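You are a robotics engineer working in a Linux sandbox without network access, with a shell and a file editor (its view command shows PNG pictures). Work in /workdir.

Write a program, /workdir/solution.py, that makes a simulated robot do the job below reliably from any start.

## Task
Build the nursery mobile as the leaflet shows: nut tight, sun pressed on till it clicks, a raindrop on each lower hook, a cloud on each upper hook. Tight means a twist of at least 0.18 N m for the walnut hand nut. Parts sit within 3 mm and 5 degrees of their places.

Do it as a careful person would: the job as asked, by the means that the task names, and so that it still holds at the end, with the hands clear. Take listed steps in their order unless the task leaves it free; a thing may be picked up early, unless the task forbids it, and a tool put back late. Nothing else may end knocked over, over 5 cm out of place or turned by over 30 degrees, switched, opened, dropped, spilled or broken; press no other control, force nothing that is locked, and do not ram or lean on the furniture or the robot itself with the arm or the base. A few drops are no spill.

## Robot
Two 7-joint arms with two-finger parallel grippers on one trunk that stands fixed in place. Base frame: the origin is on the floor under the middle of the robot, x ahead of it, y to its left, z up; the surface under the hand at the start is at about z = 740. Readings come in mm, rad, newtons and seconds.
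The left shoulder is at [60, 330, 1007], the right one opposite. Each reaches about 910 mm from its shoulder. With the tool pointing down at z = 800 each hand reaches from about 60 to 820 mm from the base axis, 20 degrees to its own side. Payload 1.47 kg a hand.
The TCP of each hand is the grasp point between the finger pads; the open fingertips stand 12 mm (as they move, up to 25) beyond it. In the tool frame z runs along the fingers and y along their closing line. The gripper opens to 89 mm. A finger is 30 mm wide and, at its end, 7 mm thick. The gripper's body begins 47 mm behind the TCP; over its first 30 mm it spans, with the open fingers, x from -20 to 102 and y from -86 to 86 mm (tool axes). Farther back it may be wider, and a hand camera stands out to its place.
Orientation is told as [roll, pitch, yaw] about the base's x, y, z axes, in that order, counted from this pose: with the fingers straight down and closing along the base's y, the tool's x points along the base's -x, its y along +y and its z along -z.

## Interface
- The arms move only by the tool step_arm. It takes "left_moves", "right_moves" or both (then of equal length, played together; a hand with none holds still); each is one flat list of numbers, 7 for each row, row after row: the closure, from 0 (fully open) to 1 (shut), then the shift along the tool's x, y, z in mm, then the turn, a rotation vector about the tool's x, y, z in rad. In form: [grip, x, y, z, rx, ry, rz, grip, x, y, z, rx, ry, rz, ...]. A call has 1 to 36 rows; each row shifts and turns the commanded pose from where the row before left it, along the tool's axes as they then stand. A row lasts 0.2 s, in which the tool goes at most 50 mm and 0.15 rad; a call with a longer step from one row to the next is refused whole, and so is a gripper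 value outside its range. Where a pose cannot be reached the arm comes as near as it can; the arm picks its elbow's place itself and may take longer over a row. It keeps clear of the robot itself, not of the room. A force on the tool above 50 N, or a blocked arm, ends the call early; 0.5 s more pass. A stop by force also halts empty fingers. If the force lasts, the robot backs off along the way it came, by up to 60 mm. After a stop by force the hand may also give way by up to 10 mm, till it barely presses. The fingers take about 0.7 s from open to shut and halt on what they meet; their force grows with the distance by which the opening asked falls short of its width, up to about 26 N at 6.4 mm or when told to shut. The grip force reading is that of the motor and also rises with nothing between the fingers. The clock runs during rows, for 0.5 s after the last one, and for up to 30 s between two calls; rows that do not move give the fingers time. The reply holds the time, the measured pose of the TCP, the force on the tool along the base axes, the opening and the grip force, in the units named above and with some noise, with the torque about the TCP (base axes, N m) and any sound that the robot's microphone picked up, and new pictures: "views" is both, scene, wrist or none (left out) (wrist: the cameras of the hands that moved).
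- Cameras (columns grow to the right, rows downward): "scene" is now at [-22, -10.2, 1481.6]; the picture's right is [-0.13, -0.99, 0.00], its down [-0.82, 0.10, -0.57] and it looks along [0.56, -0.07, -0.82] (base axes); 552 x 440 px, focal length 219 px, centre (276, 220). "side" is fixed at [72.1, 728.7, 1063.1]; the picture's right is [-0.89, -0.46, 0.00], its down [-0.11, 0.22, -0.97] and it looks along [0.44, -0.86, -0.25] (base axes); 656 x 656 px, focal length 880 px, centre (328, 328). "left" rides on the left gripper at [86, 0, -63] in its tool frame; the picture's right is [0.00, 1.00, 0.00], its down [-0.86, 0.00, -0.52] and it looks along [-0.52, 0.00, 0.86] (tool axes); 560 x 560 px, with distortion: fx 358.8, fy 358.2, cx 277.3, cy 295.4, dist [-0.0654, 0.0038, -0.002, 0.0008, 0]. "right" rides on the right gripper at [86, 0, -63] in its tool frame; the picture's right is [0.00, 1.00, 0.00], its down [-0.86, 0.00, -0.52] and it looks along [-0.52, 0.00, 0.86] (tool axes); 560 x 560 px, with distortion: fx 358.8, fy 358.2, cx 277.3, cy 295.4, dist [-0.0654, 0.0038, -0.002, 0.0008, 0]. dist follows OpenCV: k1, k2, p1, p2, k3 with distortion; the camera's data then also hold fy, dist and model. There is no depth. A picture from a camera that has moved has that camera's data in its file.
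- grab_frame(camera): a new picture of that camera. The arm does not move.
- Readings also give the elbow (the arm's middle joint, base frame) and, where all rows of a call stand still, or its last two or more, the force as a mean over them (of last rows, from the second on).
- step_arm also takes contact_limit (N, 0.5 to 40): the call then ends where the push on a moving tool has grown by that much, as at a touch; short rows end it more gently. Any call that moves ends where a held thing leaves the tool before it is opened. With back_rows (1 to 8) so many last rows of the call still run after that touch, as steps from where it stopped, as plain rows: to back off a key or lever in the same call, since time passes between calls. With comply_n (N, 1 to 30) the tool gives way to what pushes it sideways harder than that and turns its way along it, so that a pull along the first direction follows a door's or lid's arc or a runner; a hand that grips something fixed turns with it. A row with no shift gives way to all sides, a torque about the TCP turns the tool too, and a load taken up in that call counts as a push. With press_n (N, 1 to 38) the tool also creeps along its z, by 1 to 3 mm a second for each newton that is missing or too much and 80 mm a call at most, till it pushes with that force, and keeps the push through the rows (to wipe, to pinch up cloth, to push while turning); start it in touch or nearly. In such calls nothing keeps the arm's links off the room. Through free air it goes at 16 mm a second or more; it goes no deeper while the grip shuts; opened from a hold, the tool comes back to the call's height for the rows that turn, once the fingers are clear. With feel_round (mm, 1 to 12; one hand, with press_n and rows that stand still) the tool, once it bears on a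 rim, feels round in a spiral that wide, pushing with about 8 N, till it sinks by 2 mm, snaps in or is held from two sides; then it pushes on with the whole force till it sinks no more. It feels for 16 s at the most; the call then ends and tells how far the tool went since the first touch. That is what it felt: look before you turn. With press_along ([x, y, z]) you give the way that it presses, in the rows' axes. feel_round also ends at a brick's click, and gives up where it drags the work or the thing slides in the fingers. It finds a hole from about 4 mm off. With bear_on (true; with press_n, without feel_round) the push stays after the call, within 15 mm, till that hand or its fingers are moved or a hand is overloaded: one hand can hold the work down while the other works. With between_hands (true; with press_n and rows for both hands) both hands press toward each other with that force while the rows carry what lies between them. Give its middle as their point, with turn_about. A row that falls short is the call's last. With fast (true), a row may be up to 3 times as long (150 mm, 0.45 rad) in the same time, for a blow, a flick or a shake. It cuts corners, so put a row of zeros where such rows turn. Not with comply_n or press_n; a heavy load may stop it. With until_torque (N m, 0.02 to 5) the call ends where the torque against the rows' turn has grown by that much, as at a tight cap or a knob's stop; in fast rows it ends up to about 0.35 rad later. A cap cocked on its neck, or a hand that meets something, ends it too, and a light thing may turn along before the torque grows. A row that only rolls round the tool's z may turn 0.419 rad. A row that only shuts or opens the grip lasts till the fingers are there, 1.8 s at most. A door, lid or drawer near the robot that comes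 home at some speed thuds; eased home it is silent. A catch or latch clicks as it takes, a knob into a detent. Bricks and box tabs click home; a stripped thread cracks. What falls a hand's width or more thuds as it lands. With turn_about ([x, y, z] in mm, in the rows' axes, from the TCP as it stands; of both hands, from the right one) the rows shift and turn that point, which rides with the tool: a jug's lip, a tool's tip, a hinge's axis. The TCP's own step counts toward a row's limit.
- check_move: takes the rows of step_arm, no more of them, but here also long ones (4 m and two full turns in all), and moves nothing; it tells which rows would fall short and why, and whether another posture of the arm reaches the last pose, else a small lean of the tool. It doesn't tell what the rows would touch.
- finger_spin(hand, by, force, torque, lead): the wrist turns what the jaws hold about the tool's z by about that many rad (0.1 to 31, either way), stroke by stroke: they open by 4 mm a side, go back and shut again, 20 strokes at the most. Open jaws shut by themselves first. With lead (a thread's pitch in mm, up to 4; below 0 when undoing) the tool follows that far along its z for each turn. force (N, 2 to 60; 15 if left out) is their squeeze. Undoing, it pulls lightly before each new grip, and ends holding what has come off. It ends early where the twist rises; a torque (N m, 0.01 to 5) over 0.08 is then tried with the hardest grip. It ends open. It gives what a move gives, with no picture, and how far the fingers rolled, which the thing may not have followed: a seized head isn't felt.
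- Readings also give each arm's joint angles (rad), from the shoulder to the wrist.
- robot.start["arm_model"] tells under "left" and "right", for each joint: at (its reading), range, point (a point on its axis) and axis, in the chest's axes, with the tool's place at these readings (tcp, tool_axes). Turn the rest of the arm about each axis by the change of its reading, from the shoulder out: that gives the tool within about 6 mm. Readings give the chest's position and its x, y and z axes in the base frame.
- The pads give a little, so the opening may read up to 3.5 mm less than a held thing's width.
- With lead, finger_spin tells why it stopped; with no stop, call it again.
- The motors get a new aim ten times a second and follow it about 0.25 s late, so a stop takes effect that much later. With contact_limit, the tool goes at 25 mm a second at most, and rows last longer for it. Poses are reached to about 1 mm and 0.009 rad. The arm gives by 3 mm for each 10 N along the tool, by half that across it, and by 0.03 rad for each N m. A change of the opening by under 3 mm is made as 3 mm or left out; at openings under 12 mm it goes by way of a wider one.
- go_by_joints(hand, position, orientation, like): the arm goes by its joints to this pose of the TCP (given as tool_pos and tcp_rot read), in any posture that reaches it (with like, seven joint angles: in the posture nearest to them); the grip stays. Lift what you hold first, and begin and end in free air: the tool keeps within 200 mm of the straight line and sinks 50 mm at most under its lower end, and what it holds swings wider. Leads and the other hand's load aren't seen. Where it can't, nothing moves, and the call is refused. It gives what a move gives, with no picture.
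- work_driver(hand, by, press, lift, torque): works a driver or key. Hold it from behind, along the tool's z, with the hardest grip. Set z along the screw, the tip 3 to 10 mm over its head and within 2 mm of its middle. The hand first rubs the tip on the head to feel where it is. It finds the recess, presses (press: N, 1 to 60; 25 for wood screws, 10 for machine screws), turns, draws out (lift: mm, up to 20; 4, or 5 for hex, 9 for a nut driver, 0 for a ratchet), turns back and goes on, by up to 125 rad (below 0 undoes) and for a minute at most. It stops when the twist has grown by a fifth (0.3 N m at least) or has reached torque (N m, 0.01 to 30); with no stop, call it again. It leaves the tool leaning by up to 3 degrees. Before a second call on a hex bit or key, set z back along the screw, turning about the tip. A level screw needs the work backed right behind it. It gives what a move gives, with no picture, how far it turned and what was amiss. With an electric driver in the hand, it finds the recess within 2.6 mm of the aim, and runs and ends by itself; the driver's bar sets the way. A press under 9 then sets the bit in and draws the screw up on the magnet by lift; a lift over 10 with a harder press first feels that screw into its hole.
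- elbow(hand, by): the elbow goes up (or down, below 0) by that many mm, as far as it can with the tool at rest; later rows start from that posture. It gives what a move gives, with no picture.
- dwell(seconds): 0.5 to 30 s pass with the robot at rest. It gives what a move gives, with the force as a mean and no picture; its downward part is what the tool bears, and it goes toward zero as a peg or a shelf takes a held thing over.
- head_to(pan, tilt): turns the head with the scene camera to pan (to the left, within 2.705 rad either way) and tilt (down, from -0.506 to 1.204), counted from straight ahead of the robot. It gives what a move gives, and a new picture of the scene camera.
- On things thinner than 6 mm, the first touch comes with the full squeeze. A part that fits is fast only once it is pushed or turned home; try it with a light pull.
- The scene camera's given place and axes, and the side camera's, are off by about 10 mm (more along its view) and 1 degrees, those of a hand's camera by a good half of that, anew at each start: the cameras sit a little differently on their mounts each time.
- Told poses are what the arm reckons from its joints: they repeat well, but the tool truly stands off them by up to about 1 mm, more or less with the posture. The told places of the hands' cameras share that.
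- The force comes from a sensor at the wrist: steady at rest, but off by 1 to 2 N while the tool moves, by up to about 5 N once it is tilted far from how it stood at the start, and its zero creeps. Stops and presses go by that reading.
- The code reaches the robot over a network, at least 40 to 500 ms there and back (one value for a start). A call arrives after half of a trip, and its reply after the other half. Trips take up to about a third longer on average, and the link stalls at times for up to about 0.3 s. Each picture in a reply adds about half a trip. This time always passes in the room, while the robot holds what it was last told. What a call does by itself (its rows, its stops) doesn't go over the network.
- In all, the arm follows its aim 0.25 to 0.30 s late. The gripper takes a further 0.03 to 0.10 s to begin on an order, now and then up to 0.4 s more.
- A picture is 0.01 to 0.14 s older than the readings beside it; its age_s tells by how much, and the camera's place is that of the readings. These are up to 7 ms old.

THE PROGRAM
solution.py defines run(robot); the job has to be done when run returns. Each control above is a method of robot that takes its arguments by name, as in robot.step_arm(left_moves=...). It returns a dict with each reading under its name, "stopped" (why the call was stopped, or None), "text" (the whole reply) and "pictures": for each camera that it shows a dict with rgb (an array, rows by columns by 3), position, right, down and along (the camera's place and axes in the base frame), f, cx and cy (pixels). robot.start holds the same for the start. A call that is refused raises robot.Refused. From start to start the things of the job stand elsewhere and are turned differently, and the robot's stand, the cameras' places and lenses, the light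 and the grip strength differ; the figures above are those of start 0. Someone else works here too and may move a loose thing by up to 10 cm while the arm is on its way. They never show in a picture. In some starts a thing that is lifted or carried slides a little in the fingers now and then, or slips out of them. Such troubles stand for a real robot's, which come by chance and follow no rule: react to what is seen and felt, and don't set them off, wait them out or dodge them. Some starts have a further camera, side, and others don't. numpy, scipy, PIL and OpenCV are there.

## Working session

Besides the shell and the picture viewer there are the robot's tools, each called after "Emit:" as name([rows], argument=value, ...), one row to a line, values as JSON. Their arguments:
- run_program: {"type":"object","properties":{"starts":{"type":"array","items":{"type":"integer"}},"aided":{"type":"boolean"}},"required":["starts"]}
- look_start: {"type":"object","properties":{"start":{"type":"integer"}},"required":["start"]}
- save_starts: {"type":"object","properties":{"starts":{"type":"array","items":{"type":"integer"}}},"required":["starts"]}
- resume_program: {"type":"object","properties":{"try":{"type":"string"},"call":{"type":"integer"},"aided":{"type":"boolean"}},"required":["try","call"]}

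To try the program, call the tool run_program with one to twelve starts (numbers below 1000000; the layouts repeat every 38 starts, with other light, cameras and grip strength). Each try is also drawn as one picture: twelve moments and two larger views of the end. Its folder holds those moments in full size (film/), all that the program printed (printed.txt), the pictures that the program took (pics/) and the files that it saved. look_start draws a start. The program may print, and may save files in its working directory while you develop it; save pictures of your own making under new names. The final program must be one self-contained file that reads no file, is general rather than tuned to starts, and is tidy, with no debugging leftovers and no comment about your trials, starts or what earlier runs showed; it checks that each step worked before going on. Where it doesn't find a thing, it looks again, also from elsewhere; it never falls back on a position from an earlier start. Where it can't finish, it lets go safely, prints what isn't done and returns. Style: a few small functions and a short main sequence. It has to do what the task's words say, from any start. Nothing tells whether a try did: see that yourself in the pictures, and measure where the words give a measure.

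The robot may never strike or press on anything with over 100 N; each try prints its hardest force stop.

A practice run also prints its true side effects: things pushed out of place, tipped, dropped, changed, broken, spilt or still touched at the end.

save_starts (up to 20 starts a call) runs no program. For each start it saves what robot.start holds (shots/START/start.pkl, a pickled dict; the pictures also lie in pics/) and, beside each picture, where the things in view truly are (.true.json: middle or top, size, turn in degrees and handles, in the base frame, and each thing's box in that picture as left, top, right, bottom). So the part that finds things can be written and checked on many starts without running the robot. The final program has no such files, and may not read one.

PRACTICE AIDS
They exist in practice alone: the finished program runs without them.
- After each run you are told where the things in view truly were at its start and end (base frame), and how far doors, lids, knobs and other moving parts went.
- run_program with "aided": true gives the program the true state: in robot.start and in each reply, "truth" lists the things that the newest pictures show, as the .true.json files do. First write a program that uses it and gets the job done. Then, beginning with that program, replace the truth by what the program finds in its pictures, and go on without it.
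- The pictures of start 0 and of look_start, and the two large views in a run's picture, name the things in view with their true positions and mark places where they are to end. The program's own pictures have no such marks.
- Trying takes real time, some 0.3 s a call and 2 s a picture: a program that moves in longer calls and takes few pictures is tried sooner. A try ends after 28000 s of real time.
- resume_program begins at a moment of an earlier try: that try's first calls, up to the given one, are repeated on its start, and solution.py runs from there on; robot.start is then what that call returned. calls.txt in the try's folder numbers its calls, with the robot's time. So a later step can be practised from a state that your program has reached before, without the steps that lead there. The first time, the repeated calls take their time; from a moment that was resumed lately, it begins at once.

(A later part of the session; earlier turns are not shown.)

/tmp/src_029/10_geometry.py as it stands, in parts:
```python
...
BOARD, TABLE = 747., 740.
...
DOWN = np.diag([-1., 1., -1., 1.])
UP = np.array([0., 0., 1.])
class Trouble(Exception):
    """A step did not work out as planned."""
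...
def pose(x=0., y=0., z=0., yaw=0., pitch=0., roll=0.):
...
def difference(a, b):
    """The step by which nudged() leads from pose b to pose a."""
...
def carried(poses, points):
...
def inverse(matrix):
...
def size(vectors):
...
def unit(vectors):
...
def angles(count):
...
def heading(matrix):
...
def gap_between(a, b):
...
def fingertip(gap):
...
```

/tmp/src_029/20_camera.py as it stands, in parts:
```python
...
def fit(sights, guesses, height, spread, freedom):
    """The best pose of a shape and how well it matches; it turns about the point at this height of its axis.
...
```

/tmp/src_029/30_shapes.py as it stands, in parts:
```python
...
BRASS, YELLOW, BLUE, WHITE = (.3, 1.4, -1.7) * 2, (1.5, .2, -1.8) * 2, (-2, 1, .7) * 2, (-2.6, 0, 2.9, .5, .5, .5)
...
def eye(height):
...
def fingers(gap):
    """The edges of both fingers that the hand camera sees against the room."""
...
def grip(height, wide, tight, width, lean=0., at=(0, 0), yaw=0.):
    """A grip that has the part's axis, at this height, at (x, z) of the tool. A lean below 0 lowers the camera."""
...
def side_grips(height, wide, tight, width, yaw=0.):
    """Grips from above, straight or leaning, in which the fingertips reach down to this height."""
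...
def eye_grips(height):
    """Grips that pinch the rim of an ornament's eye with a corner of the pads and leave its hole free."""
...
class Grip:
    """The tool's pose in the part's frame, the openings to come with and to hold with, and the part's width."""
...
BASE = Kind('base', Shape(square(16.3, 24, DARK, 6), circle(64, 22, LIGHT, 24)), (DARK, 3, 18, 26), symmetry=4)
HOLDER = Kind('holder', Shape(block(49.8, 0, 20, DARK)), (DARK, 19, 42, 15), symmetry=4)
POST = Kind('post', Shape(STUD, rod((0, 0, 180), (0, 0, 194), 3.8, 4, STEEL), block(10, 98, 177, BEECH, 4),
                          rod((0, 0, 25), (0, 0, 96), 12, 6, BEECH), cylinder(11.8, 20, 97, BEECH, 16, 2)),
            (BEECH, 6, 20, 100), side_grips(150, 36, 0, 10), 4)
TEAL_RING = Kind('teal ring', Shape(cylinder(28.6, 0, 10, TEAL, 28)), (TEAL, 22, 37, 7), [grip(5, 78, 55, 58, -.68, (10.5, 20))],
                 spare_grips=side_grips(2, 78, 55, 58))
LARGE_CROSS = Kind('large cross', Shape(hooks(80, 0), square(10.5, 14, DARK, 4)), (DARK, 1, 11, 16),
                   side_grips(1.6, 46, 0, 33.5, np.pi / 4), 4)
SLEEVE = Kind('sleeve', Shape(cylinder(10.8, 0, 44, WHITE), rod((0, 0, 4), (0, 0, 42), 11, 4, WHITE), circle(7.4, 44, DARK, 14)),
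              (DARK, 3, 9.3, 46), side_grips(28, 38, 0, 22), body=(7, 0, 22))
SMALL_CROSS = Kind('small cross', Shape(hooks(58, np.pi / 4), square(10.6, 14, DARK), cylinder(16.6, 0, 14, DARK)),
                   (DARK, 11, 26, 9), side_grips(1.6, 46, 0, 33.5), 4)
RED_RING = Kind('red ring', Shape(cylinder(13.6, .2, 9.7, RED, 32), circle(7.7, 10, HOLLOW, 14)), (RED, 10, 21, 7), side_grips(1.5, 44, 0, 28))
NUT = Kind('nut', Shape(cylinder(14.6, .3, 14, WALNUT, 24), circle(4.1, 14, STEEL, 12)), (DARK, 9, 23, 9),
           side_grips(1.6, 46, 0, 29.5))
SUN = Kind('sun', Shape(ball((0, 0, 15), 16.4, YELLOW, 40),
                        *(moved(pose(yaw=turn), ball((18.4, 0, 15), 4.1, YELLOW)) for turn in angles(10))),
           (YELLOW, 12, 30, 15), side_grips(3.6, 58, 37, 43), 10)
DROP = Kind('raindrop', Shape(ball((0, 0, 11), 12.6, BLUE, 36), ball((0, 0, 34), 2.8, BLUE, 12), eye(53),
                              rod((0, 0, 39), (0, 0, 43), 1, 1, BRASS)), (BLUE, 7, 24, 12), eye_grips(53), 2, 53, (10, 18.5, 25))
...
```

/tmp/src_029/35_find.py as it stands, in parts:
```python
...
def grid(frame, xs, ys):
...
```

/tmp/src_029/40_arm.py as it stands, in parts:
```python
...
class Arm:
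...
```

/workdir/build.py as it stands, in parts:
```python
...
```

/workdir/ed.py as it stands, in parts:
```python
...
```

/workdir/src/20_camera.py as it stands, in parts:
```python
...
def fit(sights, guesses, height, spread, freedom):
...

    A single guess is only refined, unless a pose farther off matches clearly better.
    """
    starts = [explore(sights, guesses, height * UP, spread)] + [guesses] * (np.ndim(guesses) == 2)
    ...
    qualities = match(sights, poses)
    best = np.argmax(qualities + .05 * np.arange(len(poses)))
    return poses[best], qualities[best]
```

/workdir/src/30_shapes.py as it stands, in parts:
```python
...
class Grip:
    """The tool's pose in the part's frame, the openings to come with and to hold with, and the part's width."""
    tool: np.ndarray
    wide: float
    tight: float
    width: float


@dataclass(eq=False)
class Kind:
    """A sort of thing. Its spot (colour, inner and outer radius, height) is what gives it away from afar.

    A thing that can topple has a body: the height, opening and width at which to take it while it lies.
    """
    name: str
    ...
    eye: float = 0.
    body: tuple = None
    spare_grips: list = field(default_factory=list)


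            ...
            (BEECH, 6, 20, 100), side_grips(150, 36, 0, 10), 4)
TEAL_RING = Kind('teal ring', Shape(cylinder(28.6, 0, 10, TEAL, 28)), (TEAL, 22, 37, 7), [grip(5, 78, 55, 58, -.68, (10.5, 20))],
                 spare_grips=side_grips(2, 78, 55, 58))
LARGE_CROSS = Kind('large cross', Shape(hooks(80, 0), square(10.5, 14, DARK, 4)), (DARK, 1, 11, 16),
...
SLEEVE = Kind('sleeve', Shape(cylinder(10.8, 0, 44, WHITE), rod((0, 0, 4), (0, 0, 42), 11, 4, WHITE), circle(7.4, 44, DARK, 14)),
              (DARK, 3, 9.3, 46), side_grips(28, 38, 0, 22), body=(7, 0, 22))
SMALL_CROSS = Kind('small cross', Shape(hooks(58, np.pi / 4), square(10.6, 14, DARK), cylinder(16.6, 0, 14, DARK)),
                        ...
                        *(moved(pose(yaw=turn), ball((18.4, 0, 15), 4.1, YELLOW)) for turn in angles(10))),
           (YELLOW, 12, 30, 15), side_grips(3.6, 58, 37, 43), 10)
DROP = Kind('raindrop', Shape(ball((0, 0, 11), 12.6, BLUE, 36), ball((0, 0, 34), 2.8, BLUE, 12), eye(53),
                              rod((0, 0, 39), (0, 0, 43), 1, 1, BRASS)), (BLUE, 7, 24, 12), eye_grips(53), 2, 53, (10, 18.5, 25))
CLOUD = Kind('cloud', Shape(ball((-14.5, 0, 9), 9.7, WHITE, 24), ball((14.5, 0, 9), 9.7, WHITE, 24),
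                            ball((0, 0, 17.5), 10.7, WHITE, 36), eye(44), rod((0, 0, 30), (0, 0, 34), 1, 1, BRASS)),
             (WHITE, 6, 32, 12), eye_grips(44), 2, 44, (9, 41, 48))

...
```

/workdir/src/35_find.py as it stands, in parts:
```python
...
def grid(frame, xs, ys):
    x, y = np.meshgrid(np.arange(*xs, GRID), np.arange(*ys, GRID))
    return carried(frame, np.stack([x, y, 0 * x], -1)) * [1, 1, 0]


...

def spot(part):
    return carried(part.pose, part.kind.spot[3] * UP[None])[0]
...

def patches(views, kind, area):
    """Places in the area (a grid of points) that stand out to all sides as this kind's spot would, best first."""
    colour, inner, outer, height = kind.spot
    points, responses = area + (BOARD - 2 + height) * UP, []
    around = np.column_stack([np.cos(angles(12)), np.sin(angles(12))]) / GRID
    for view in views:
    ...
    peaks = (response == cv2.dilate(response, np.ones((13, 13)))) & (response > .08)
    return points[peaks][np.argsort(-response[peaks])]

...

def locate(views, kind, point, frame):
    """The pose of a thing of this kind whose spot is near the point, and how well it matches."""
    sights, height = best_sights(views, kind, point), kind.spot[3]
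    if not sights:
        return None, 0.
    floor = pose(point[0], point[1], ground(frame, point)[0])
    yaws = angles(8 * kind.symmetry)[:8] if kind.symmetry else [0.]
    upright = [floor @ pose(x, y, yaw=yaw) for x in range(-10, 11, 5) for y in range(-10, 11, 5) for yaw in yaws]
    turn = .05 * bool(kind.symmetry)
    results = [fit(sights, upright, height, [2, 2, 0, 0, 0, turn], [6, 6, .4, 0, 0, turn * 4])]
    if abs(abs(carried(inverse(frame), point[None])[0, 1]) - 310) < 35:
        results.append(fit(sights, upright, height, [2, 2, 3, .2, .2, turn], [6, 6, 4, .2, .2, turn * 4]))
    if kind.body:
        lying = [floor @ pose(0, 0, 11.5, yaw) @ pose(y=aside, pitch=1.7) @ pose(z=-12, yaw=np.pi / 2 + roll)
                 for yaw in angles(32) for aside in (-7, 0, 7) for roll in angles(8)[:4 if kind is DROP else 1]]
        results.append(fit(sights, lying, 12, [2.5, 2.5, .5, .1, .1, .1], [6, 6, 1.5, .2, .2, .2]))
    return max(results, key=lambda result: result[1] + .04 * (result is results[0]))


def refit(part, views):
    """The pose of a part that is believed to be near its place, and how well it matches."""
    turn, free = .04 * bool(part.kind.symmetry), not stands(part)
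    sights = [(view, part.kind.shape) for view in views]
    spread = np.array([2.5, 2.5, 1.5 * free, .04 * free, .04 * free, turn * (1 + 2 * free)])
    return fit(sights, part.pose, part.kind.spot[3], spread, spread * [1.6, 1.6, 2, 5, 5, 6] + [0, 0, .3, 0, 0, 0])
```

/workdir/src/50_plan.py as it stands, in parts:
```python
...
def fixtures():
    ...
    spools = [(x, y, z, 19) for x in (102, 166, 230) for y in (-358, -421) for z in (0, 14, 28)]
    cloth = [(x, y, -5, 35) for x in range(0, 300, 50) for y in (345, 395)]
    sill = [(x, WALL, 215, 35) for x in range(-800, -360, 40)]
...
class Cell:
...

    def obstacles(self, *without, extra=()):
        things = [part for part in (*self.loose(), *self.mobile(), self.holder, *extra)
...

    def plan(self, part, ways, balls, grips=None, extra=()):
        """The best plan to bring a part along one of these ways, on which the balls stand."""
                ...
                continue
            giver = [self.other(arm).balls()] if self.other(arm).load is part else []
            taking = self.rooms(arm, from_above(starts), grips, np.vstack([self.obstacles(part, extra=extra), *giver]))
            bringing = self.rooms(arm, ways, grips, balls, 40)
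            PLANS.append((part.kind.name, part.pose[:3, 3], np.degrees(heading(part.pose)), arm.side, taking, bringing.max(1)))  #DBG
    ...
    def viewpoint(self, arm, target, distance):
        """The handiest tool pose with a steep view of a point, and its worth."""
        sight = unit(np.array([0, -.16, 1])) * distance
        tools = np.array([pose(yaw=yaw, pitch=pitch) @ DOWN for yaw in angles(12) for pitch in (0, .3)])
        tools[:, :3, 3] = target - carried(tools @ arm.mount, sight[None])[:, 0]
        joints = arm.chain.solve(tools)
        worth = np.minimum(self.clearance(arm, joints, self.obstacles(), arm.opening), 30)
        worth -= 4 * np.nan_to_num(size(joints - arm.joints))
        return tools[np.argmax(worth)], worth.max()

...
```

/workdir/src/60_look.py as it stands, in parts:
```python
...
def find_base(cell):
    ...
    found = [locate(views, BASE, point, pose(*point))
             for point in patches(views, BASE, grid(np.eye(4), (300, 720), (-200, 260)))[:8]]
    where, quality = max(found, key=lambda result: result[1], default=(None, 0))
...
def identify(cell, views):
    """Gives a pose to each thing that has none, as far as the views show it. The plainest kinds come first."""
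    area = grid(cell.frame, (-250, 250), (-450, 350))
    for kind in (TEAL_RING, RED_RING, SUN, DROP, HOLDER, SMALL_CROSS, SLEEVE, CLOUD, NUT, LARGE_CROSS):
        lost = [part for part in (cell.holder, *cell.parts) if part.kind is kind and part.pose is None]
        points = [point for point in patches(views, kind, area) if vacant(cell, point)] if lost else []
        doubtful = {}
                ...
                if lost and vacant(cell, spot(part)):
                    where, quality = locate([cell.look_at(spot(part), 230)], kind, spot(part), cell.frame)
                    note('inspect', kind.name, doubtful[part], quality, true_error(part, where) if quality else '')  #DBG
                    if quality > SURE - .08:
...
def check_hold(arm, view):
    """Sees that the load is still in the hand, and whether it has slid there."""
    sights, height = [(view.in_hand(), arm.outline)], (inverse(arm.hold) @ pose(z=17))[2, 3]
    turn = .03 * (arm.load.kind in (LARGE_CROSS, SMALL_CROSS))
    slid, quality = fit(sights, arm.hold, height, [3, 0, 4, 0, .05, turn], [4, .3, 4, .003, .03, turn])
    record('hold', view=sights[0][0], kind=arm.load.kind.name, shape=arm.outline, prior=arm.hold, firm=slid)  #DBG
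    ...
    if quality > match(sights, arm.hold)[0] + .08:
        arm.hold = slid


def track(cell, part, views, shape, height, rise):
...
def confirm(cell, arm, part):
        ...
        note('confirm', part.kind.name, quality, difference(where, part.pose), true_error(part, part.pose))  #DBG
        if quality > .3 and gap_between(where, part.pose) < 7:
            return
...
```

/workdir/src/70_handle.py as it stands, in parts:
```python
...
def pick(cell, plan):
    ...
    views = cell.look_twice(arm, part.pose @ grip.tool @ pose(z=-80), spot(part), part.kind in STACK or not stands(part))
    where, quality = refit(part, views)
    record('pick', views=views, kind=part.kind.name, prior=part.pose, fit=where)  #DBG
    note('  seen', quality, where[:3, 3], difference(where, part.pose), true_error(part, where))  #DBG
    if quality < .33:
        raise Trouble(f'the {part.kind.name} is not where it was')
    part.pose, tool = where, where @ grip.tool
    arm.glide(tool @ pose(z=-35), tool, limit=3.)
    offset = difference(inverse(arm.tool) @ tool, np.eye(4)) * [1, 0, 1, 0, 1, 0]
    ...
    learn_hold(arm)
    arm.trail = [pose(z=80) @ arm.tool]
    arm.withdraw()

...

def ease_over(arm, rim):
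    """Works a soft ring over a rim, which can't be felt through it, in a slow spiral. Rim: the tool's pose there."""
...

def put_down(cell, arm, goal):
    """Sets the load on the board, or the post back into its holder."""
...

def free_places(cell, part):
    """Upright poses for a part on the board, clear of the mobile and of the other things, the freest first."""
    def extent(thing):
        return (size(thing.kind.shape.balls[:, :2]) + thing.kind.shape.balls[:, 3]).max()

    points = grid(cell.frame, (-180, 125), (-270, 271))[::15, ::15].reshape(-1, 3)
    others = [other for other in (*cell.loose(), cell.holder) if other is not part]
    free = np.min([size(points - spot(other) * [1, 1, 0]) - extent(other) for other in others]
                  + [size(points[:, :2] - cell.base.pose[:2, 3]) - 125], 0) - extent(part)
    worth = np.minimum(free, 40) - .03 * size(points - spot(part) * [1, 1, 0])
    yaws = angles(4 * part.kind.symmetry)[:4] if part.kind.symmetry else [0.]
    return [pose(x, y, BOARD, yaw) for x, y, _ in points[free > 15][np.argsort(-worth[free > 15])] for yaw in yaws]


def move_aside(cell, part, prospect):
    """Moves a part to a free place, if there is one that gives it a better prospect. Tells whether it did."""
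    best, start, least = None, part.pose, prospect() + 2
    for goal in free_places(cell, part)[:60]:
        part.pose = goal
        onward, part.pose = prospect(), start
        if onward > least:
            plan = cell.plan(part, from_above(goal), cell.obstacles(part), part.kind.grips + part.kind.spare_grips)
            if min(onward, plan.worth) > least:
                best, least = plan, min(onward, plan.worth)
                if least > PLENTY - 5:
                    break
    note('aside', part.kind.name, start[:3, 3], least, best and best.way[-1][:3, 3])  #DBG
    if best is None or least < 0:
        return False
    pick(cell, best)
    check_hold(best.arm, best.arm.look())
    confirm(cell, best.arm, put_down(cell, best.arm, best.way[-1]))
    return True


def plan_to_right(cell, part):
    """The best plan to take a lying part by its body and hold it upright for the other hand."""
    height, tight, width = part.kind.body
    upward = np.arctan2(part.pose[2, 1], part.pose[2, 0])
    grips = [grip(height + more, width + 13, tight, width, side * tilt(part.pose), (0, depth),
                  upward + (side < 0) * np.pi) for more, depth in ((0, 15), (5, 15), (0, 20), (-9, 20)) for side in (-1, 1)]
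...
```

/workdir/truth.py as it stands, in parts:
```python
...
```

```bash
cd /workdir; cat > e1.py <<'EOF'
from ed import *
edit('20',("""    A single guess is only refined, unless a pose farther off matches clearly better.
""","""    A single guess is only refined, unless another pose matches better, the more so the farther off it is.
"""),
("""    best = np.argmax(qualities + .05 * np.arange(len(poses)))
""","""    jump = gap_between(poses[0] @ pose(z=height), poses[-1] @ pose(z=height))
    best = np.argmax(qualities + (.05 + .02 * jump) * np.arange(len(poses)))
"""))
edit('30',('''    """The tool's pose in the part's frame, the openings to come with and to hold with, and the part's width."""
    tool: np.ndarray
    wide: float
    tight: float
    width: float
''','''    """The tool's pose in the part's frame, the openings to come with and to hold with, and the part's width.

    The part is raised straight up by the lift. After a short lift it is drawn out along the fingers.
    """
    tool: np.ndarray
    wide: float
    tight: float
    width: float
    lift: float = 80.
'''),
("[grip(5, 78, 55, 58, -.68, (10.5, 20))]","[grip(5, 70, 56, 58, -.68, (10.5, 20))]"),
("side_grips(2, 78, 55, 58))","side_grips(2, 70, 55, 58))"),
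("side_grips(3.6, 58, 37, 43), 10)","side_grips(3.6, 58, 39.5, 43), 10)"),
("(10, 18.5, 25))","(11, 19.5, 25))"),
)
edit('50',("cloth = [(x, y, -5, 35) for x in range(0, 300, 50) for y in (345, 395)]",
 "cloth = [(x, y, 17, 22) for x in range(40, 301, 25) for y in (320, 350, 380)]"))
EOF
python e1.py; export OMP_NUM_THREADS=1; (python fake.py 0 19 > /tmp/f1.txt &  python fake.py 19 38 > /tmp/f2.txt; wait); cat /tmp/f1.txt /tmp/f2.txt
```

```text
0 calls 329 picks 19 low [9.15, 9.72, 14.72, 14.77] 18s []
1 calls 302 picks 17 low [9.06, 9.73, 11.88, 14.56] 18s []
2 calls 336 picks 20 low [9.15, 14.71, 14.78, 14.82] 21s []
3 calls 335 picks 20 low [6.97, 14.3, 14.48, 14.58] 18s []
4 calls 323 picks 18 low [9.15, 9.72, 14.28, 14.62] 20s []
5 calls 311 picks 18 low [9.06, 9.87, 11.0, 14.69] 18s []
6 calls 340 picks 20 low [9.06, 9.95, 11.12, 14.04] 21s []
7 calls 314 picks 18 low [9.72, 12.89, 14.11, 14.2] 18s []
8 calls 331 picks 19 low [9.69, 12.07, 12.65, 14.43] 18s []
9 calls 303 picks 17 low [7.37, 9.06, 9.87, 9.9] 17s []
10 calls 310 picks 18 low [8.95, 9.28, 10.01, 14.12] 28s []
11 calls 316 picks 18 low [8.95, 13.08, 14.3, 14.39] 19s []
12 calls 334 picks 20 low [9.93, 14.3, 14.3, 14.47] 16s []
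13 calls 338 picks 20 low [8.95, 13.85, 14.47, 14.6] 19s []
14 calls 327 picks 19 low [1.83, 8.95, 9.96, 14.63] 21s []
15 calls 341 picks 20 low [9.74, 14.27, 14.53, 14.63] 20s []
16 calls 326 picks 19 low [8.95, 9.88, 12.57, 14.43] 21s []
17 calls 314 picks 18 low [9.93, 12.54, 13.42, 14.57] 18s []
18 calls 353 picks 21 low [9.95, 12.03, 13.31, 13.57] 21s []
19 calls 341 picks 20 low [9.04, 14.38, 14.57, 14.69] 20s []
20 calls 333 picks 19 low [4.59, 6.86, 9.85, 14.35] 48s []
21 calls 312 picks 18 low [9.06, 9.77, 14.55, 14.64] 20s []
22 calls 310 picks 17 low [8.95, 9.91, 10.01, 13.79] 29s []
23 calls 296 picks 17 low [5.12, 13.24, 14.64, 14.64] 16s []
24 calls 344 picks 20 low [12.16, 12.28, 12.84, 14.47] 20s []
25 calls 337 picks 20 low [2.04, 14.63, 14.65, 14.7] 33s []
26 calls 333 picks 19 low [11.04, 13.09, 14.47, 14.53] 21s []
27 calls 312 picks 18 low [9.8, 10.03, 14.03, 14.03] 17s []
28 calls 316 picks 18 low [9.81, 13.07, 14.11, 14.23] 17s []
29 calls 327 picks 19 low [8.19, 14.3, 14.51, 14.52] 19s []
30 calls 345 picks 20 low [8.14, 8.29, 14.29, 14.69] 21s []
31 calls 324 picks 19 low [5.78, 9.24, 13.33, 14.14] 18s []
32 calls 327 picks 19 low [9.96, 14.3, 14.63, 14.67] 20s []
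33 calls 324 picks 19 low [9.06, 9.95, 14.22, 14.51] 20s []
34 calls 335 picks 20 low [9.15, 9.59, 13.54, 14.43] 20s []
35 calls 297 picks 17 low [7.67, 12.8, 14.3, 14.49] 17s []
36 calls 328 picks 19 low [13.15, 14.1, 14.46, 14.54] 19s []
37 calls 367 picks 22 low [9.14, 14.53, 14.6, 14.69] 21s []<string>:1212: UserWarning: Gimbal lock detected. Setting third angle to zero since it is not possible to uniquely determine all angles.
<string>:589: UserWarning: Gimbal lock detected. Setting third angle to zero since it is not possible to uniquely determine all angles.
```

```bash
cd /workdir; cat t18.py; cat x/drops.py; cat truth.py; ls runs/031_start10 | head -30
```

```text
from off import *
QUIET+=['identify']
for f in sys.argv[1:]:
    r=pickle.load(open(f,'rb')); views=[unpack(v) for v in r['views']]; D['truth']=r['truth']
    cell=Cell(Rb); cell.frame=cell.base.pose=r['frame']
    def no(*a): raise Trouble()
    cell.look_at=no; Q=collections.defaultdict(list)
    _l=locate
    def locate(views,kind,point,frame):
        w,q=_l(views,kind,point,frame); Q[kind.name].append(round(q,2)); return w,q
    t=time.time(); identify(cell,views); locate=_l
    bad=[(p.kind.name,'LOST' if p.pose is None else true_error(p,p.pose)) for p in cell.parts if p.pose is None or p.kind in (SUN,NUT,RED_RING)]
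    print(f,'%.0fs'%(time.time()-t),bad,{k:[float(x) for x in v] for k,v in Q.items() if k in('sun','nut','red ring')})
CAP=900
def run(robot):
    robot=watched(robot); cell=Cell(robot)
    rng=np.random.default_rng(int(abs(robot.start['left_tool_pos'][0]*10+robot.start['right_tool_pos'][1]*7)))
    attempt(cell,find_base); attempt(cell,survey)
    for kind in (SUN,NUT,RED_RING,SLEEVE,SMALL_CROSS,LARGE_CROSS,TEAL_RING,POST):
        try:
            part=cell.first(kind)
            plan=cell.plan(part,from_above(cell.base.pose@pose(z=200)),cell.obstacles(part,cell.base),kind.grips+kind.spare_grips)
            pick(cell,plan); arm=plan.arm
            up=rng.choice([-35,0,0,60,130]); way=unit((cell.base.pose[:3,3]-arm.tool[:3,3])*[1,1,0])
            arm.line(pose(z=up)@arm.tool)
            speed=(way*25*(up>0)+UP*15)@arm.tool[:3,:3]
            arm.opening=min(89,arm.grip.width+8)
            before=(arm.tool@arm.hold)[:3,3]
            arm.play(np.tile(np.r_[speed,0,0,0],(3,1)))
            arm.load=None; part.pose=None
            arm.wait(5)
            v=cell.look_at(before*[1,1,0]+[0,0,750],330,arm)
            t=[t for t in D['truth'] if NAMES.get(t['name']) is kind][0]
            note('DROP',kind.name,'from',before,'to',np.array(t['centre']),'tilt',t['tilt'],'moved %.0f'%size(np.array(t['centre'])[:2]-before[:2]))
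            record('dropped',views=[v],frame=cell.frame,kind=kind.name)
            where,q=locate([v],kind,np.array([*t['centre'][:2],750.]),cell.frame)
            if q>.4: part.pose=where
        except Trouble as e:
            note('TROUBLE',e)
            for arm in cell.arms:
                arm.withdraw(); arm.spread(89.); arm.load=None
    left,right=cell.arms
    targets = [(right, 50, -120), (right, 50, -320), (right, -120, -320), (right, -120, -120),
               (left, -120, 60), (left, -100, 230), (left, 80, 230), (left, 50, 40)]
    views=[]
    for arm,x,y in targets:
        with suppress(Trouble):
            views.append(cell.look_at((cell.frame @ pose(x,y))[:3, 3], 330, arm))
    record('after',views=views,frame=cell.frame)
    for arm in cell.arms:
        with suppress(Trouble): cell.park(arm)
import json,glob,sys
def load(s):
    T={}
    for f in sorted(glob.glob(f'shots/{s}/pics/*.true.json')):
        for t in json.load(open(f))['things']:
            T[(t['name'],tuple(t['centre']))]=t
    return list(T.values())
if __name__=='__main__':
  for s in sys.argv[1:]:
    print('start',s)
    for t in sorted(load(s),key=lambda t:t['name']):
        print('   ',t['name'],t['centre'],t['size'],t['yaw'],t['tilt'],t['foot_top_z'],{k:v for k,v in t.items() if k not in('name','centre','size','yaw','tilt','foot_top_z','box')})
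calls.txt
film
film.png
notes.txt
pics
printed.txt
rec_068_survey.pkl
rec_079_pick.pkl
rec_083_learn.pkl
rec_089_dropped.pkl
rec_095_pick.pkl
rec_099_learn.pkl
rec_105_dropped.pkl
rec_111_pick.pkl
rec_115_learn.pkl
rec_121_dropped.pkl
rec_130_pick.pkl
rec_134_learn.pkl
rec_140_dropped.pkl
rec_146_pick.pkl
rec_150_learn.pkl
rec_156_dropped.pkl
rec_162_pick.pkl
rec_166_learn.pkl
rec_172_dropped.pkl
rec_179_pick.pkl
rec_183_learn.pkl
rec_189_dropped.pkl
rec_194_pick.pkl
rec_198_learn.pkl
```

```bash
cd /workdir; cat > e2.py <<'EOF'
from ed import *
edit('30',('''    A thing that can topple has a body: the height, opening and width at which to take it while it lies.
    """''','''    A thing that can topple has the tilts at which it comes to rest, and may show another spot when it has fallen.
    Its body is the height, opening and width at which to take it then.
    """'''),
("""    body: tuple = None
""","""    tilts: tuple = ()
    fallen: tuple = None
    body: tuple = None
"""),
("side_grips(28, 38, 0, 22), body=(7, 0, 22))","side_grips(28, 38, 0, 22), tilts=(1.57,), fallen=(WHITE, 5, 30, 22), body=(7, 0, 22))"),
("side_grips(3.6, 58, 39.5, 43), 10)","side_grips(3.6, 58, 39.5, 43), 10, tilts=(.7, 1.5))"),
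("eye_grips(53), 2, 53, (11, 19.5, 25))","eye_grips(53), 2, 53,\n            (1.7, 1.3), body=(11, 19.5, 25))"),
("eye_grips(44), 2, 44, (9, 41, 48))","eye_grips(44), 2, 44, (1.7, 1.3), body=(9, 41, 48))"),
)
edit('35',("""    return carried(frame, np.stack([x, y, 0 * x], -1)) * [1, 1, 0]
""","""    return carried(frame, np.stack([x, y, 0 * x], -1))
"""),
('''def spot(part):''','''def floor_under(frame, points):
    """The points of the table, the board or the mobile's base that lie under these."""
    height = np.where(size(points[..., :2] - frame[:2, 3]) < 62, BOARD + 24, ground(frame, points))
    return points * [1, 1, 0] + height.reshape(*points.shape[:-1], 1) * UP


def lowest(kind, poses):
    return (carried(poses, kind.shape.balls[:, :3])[..., 2] - kind.shape.balls[:, 3]).min(-1)


def spot(part):'''),
('''def patches(views, kind, area):
    """Places in the area (a grid of points) that stand out to all sides as this kind's spot would, best first."""
    colour, inner, outer, height = kind.spot
    points, responses = area + (BOARD - 2 + height) * UP, []
''','''def patches(views, area, colour, inner, outer, height):
    """Points of the area (a grid) over which something stands out to all sides as this spot would, best first."""
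    points, responses = area + height * UP, []
'''),
("    return points[peaks][np.argsort(-response[peaks])]","    return area[peaks][np.argsort(-response[peaks])]"))
between('35','def locate(','\n\n# ----' if False else None,'''def locate(views, kind, point, frame):
    """The pose of a thing of this kind that rests near a point of the floor, and how well it matches."""
    height, turn = kind.spot[3], .05 * bool(kind.symmetry)
    sights = best_sights(views, kind, point + height * UP)
    if not sights:
        return None, 0.
    yaws = angles(8 * kind.symmetry)[:8] if kind.symmetry else [0.]
    upright = [pose(*point) @ pose(x, y, yaw=yaw) for x in range(-10, 11, 5) for y in range(-10, 11, 5) for yaw in yaws]
    results = [fit(sights, upright, height, [2, 2, 0, 0, 0, turn], [6, 6, .4, 0, 0, turn * 4])]
    if abs(abs(carried(inverse(frame), point[None])[0, 1]) - 310) < 35:
        results.append(fit(sights, upright, height, [2, 2, 3, .2, .2, turn], [6, 6, 4, .2, .2, turn * 4]))
    if kind.tilts:
        middle, rolls = (kind.fallen or kind.spot)[3], angles(8)[:4 if kind is DROP else 1] + np.pi / 2
        toppled = [pose(y=aside, pitch=lean) @ pose(z=-middle, yaw=roll)
                   for aside in (-7, 0, 7) for lean in kind.tilts for roll in rolls]
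        toppled = np.concatenate([pose(*point, yaw) @ toppled for yaw in angles(32)])
        toppled[:, 2, 3] += point[2] - 1 - lowest(kind, toppled)
        results.append(fit(sights, toppled, middle, [2.5, 2.5, .5, .1, .1, .1], [6, 6, 1.5, .2, .2, .2]))
    return max(results, key=lambda result: result[1] + .04 * (result is results[0]))


def refit(part, views):
    """The pose of a part that is believed to be near its place, and how well it matches."""
    turn, free = .04 * bool(part.kind.symmetry), not stands(part)
    sights = [(view, part.kind.shape) for view in views]
    spread = np.array([2.5, 2.5, 1.5 * free, .04 * free, .04 * free, turn * (1 + 2 * free)])
    freedom = spread * [1.6, 1.6, 2, 5, 5, 6] + [0, 0, .3, 0, 0, 0]
    rolls = angles(8)[[0, 1, 2, -1]] if part.kind is DROP and free else [0.]
    return max((fit(sights, part.pose @ pose(yaw=roll), part.kind.spot[3], spread, freedom) for roll in rolls),
               key=lambda result: result[1])


def find_again(part, views):
    where, quality = refit(part, views)
    record('pick', views=views, kind=part.kind.name, prior=part.pose, fit=where)  #DBG
    note('  seen', part.kind.name, quality, where[:3, 3], difference(where, part.pose), true_error(part, where))  #DBG
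    if quality < .33:
        raise Trouble(f'the {part.kind.name} is not where it was')
    part.pose = where
''')
edit('50',('''    def obstacles(self''','''    def busy(self, arm):
        """A list with the balls round this arm, if it holds something and so stays where it is."""
        return [] if arm.load is None else [arm.balls()]

    def obstacles(self'''),
("""            giver = [self.other(arm).balls()] if self.other(arm).load is part else []
            taking = self.rooms(arm, from_above(starts), grips, np.vstack([self.obstacles(part, extra=extra), *giver]))
""","""            around = np.vstack([self.obstacles(part), *self.busy(self.other(arm))])
            taking = self.rooms(arm, from_above(starts, grips[0].lift), grips, around)
"""),
("balls, grips=None, extra=()):","balls, grips=None):"),
('''        """The handiest tool pose with a steep view of a point, and its worth."""
        sight = unit(np.array([0, -.16, 1])) * distance
''','''        """The handiest tool pose with a steep view of a point, and its worth. It faces the other hand's load."""
        sight, other = unit(np.array([0, -.16, 1])) * distance, self.other(arm)
'''),
("""        worth = np.minimum(self.clearance(arm, joints, self.obstacles(), arm.opening), 30)
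        worth -= 4 * np.nan_to_num(size(joints - arm.joints))
""","""        worth = np.minimum(self.clearance(arm, joints, np.vstack([self.obstacles(), *self.busy(other)]), arm.opening), 30)
        worth -= 4 * np.nan_to_num(size(joints - arm.joints))
        if other.load is not None:
            worth += 40 * unit((tools @ arm.mount)[:, :3, 3] - target) @ other.tool[:3, 2]
"""))
edit('60',("""             for point in patches(views, BASE, grid(np.eye(4), (300, 720), (-200, 260)))[:8]]""",
"""             for point in patches(views, grid(pose(z=BOARD), (300, 720), (-200, 260)), *BASE.spot)[:8]]"""),
("""    area = grid(cell.frame, (-250, 250), (-450, 350))
    for kind in (TEAL_RING, RED_RING, SUN, DROP, HOLDER, SMALL_CROSS, SLEEVE, CLOUD, NUT, LARGE_CROSS):
""","""    area = floor_under(cell.frame, grid(cell.frame, (-250, 250), (-450, 350)))
    kinds = TEAL_RING, RED_RING, SUN, DROP, HOLDER, SMALL_CROSS, SLEEVE, CLOUD, NUT, LARGE_CROSS
    for kind, mark in [(kind, kind.spot) for kind in kinds] + [(SLEEVE, (*SLEEVE.fallen[:3], 12))]:
"""),
("patches(views, kind, area) if vacant","patches(views, area, *mark) if vacant"),
("""                    where, quality = locate([cell.look_at(spot(part), 230)], kind, spot(part), cell.frame)
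""","""                    point = floor_under(cell.frame, spot(part))
                    where, quality = locate([cell.look_at(spot(part), 230)], kind, point, cell.frame)
"""),
('''    """Sees that the load is still in the hand, and whether it has slid there."""''','''    """Sees that the load is still in the hand, and whether it has slid there. Tells how well it matches."""'''),
("[3, 0, 4, 0, .05, turn], [4, .3, 4, .003, .03, turn])","[1, 0, 4, 0, .04, turn], [1, .3, 4, .003, .02, turn])"),
("""        arm.hold = slid
""","""        arm.hold = slid
    return quality
"""),
("        if quality > .3 and gap_between(where, part.pose) < 7:","        if quality > (.55 if part.kind is TEAL_RING else .35) and gap_between(where, part.pose) < 7:"),
)
edit('70',("""    where, quality = refit(part, views)
    record('pick', views=views, kind=part.kind.name, prior=part.pose, fit=where)  #DBG
    note('  seen', quality, where[:3, 3], difference(where, part.pose), true_error(part, where))  #DBG
    if quality < .33:
        raise Trouble(f'the {part.kind.name} is not where it was')
    part.pose, tool = where, where @ grip.tool
""","""    find_again(part, views)
    if lies(part):
        grip = replace(grip, tool=pose(yaw=-heading(inverse(plan.start) @ part.pose)) @ grip.tool)
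    tool = part.pose @ grip.tool
"""),
("""    arm.trail = [pose(z=80) @ arm.tool]
""","""    lifted = pose(z=grip.lift) @ arm.tool
    arm.trail = [lifted @ pose(z=grip.lift - 80), lifted][grip.lift == 80:]
"""))
between('70','def ease_over','def put_down','''def off_centre(cell, arm):
    """The shift that brings this hand's ring onto the post's axis, as the other hand's camera sees the two."""
    held, post = arm.tool @ arm.hold, cell.first(POST).pose
    view = cell.look_at(held[:3, 3] + 40 * UP, 220, cell.other(arm))
    ring, ring_seen = fit([(view, arm.load.kind.shape)], held, 5, [2.5, 2.5, 0, 0, 0, 0], [5, 5, 0, 0, 0, 0])
    stud, stud_seen = fit([(view, SHAFT)], post, 200, [2.5, 2.5, 0, 0, 0, 0], [5, 5, 0, 0, 0, 0])
    record('across', view=view, prior=held, fit=ring, post=post, stud=stud)  #DBG
    note('across', ring_seen, difference(ring, held), stud_seen, difference(stud, post), true_error(arm.load, ring), 'post', true_error(cell.first(POST), stud))  #DBG
    cell.park(cell.other(arm))
    return pose(*(stud - ring)[:2, 3]) if min(ring_seen, stud_seen) > .3 else np.eye(4)


def ease_over(cell, arm, rim):
    """Works a soft ring over a rim, which can't be felt through it. Rim: the tool's pose there. Gives the shift made."""
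    arm.glide(pose(z=6) @ rim)
    shift = off_centre(cell, arm) @ pose(*(arm.tool - rim)[:2, 3])
    for step in range(19):
        radius, turn = min(.3 * step, 1.8), step * np.pi / 3
        arm.line(pose(radius * np.cos(turn), radius * np.sin(turn), 1.5 - step / 3) @ shift @ rim)
    arm.line(pose(z=-10) @ shift @ rim)
    level = (rim @ arm.hold)[2, 3]
    if check_hold(arm, arm.look()) < .5 or (arm.tool @ arm.hold)[2, 3] > level - 6:
        raise Trouble(f'the {arm.load.kind.name} does not go over the shoulder of the post')
    return shift


''')
between('70','def free_places',None,'''def free_places(cell, part):
    """Poses for a part on the board, clear of the mobile and the other things, freest first. What lies stays so."""
    def extent(thing):
        balls = placed(thing.pose, thing.kind.shape.balls)
        return (size(balls[:, :2] - spot(thing)[:2]) + balls[:, 3]).max()

    points = grid(cell.frame, (-180, 125), (-270, 271))[::15, ::15].reshape(-1, 3)
    others = [other for other in (*cell.loose(), cell.holder) if other is not part and other.pose is not None]
    free = np.min([size((points - spot(other))[:, :2]) - extent(other) for other in others]
                  + [size(points - cell.base.pose[:3, 3]) - 125], 0) - extent(part)
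    worth = np.minimum(free, 40) - .03 * size(points - spot(part))
    if lies(part):
        rest, yaws = pose(*-spot(part)[:2], -lowest(part.kind, part.pose) - 1) @ part.pose, angles(6)
    else:
        rest, yaws = np.eye(4), angles(4 * part.kind.symmetry)[:4] if part.kind.symmetry else [0.]
    return [pose(*point, yaw) @ rest for point in points[free > 15][np.argsort(-worth[free > 15])] for yaw in yaws]


def body_grips(part, leans=(0.,), turns=(0.,), lift=80.):
    """Grips on the body of a part as it stands or lies, in which the fingers close along a level line."""
    height, tight, width = part.kind.body
    x, y, _ = part.pose[:3, 2 if lies(part) else 1]
    centre = carried(part.pose, height * UP[None])[0]
    tools = [pose(*centre + rise * UP, np.arctan2(y, x) + turn + flip, lean) @ DOWN
             @ pose(9 * np.sign(lean), 0, (6.5 if lean else 9) - fingertip(tight or width))
             for rise in (0, 4.5) for lean in leans for turn in turns for flip in (0, np.pi)]
    return [Grip(inverse(part.pose) @ tool, width + 13, tight, width, lift) for tool in tools]


def plan_aside(cell, part, goal):
    """The best plan to take a part to a place on the board, in any grip. Leaning ones reach in under the mobile."""
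    choices = [] if lies(part) else [part.kind.grips + part.kind.spare_grips]
    if part.kind.body:
        choices.append(body_grips(part, (0., .35, -.35, .7, -.7, 1.1), (0., .6, -.6)[:3 if part.kind is DROP else 1], 12.))
    plans = [cell.plan(part, from_above(goal), cell.obstacles(part), grips) for grips in choices]
    return max(plans, key=lambda plan: min(plan.worth, ENOUGH))


def move_aside(cell, part, prospect):
    """Moves a part to a free place, if there is one that gives it a better prospect. Tells whether it did."""
    best, start, least = None, part.pose, max(prospect() + 2, 0)
    for goal in free_places(cell, part)[:60]:
        part.pose = goal
        onward, part.pose = prospect(), start
        if onward > least:
            plan = plan_aside(cell, part, goal)
            if min(onward, plan.worth) > least:
                best, least = plan, min(onward, plan.worth)
                if least > PLENTY - 5:
                    break
    note('aside', part.kind.name, start[:3, 3], least, best and best.way[-1][:3, 3])  #DBG
    if best is not None:
        pick(cell, best)
        put_down(cell, best.arm, best.way[-1] @ inverse(best.arm.hold @ best.grip.tool) @ inverse(best.arm.hold @ inverse(inverse(best.arm.hold))) if False else best.way[-1])
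        find_again(part, [best.arm.look()])
    return best is not None
''')
EOF
echo
```

```text
(no output)
```

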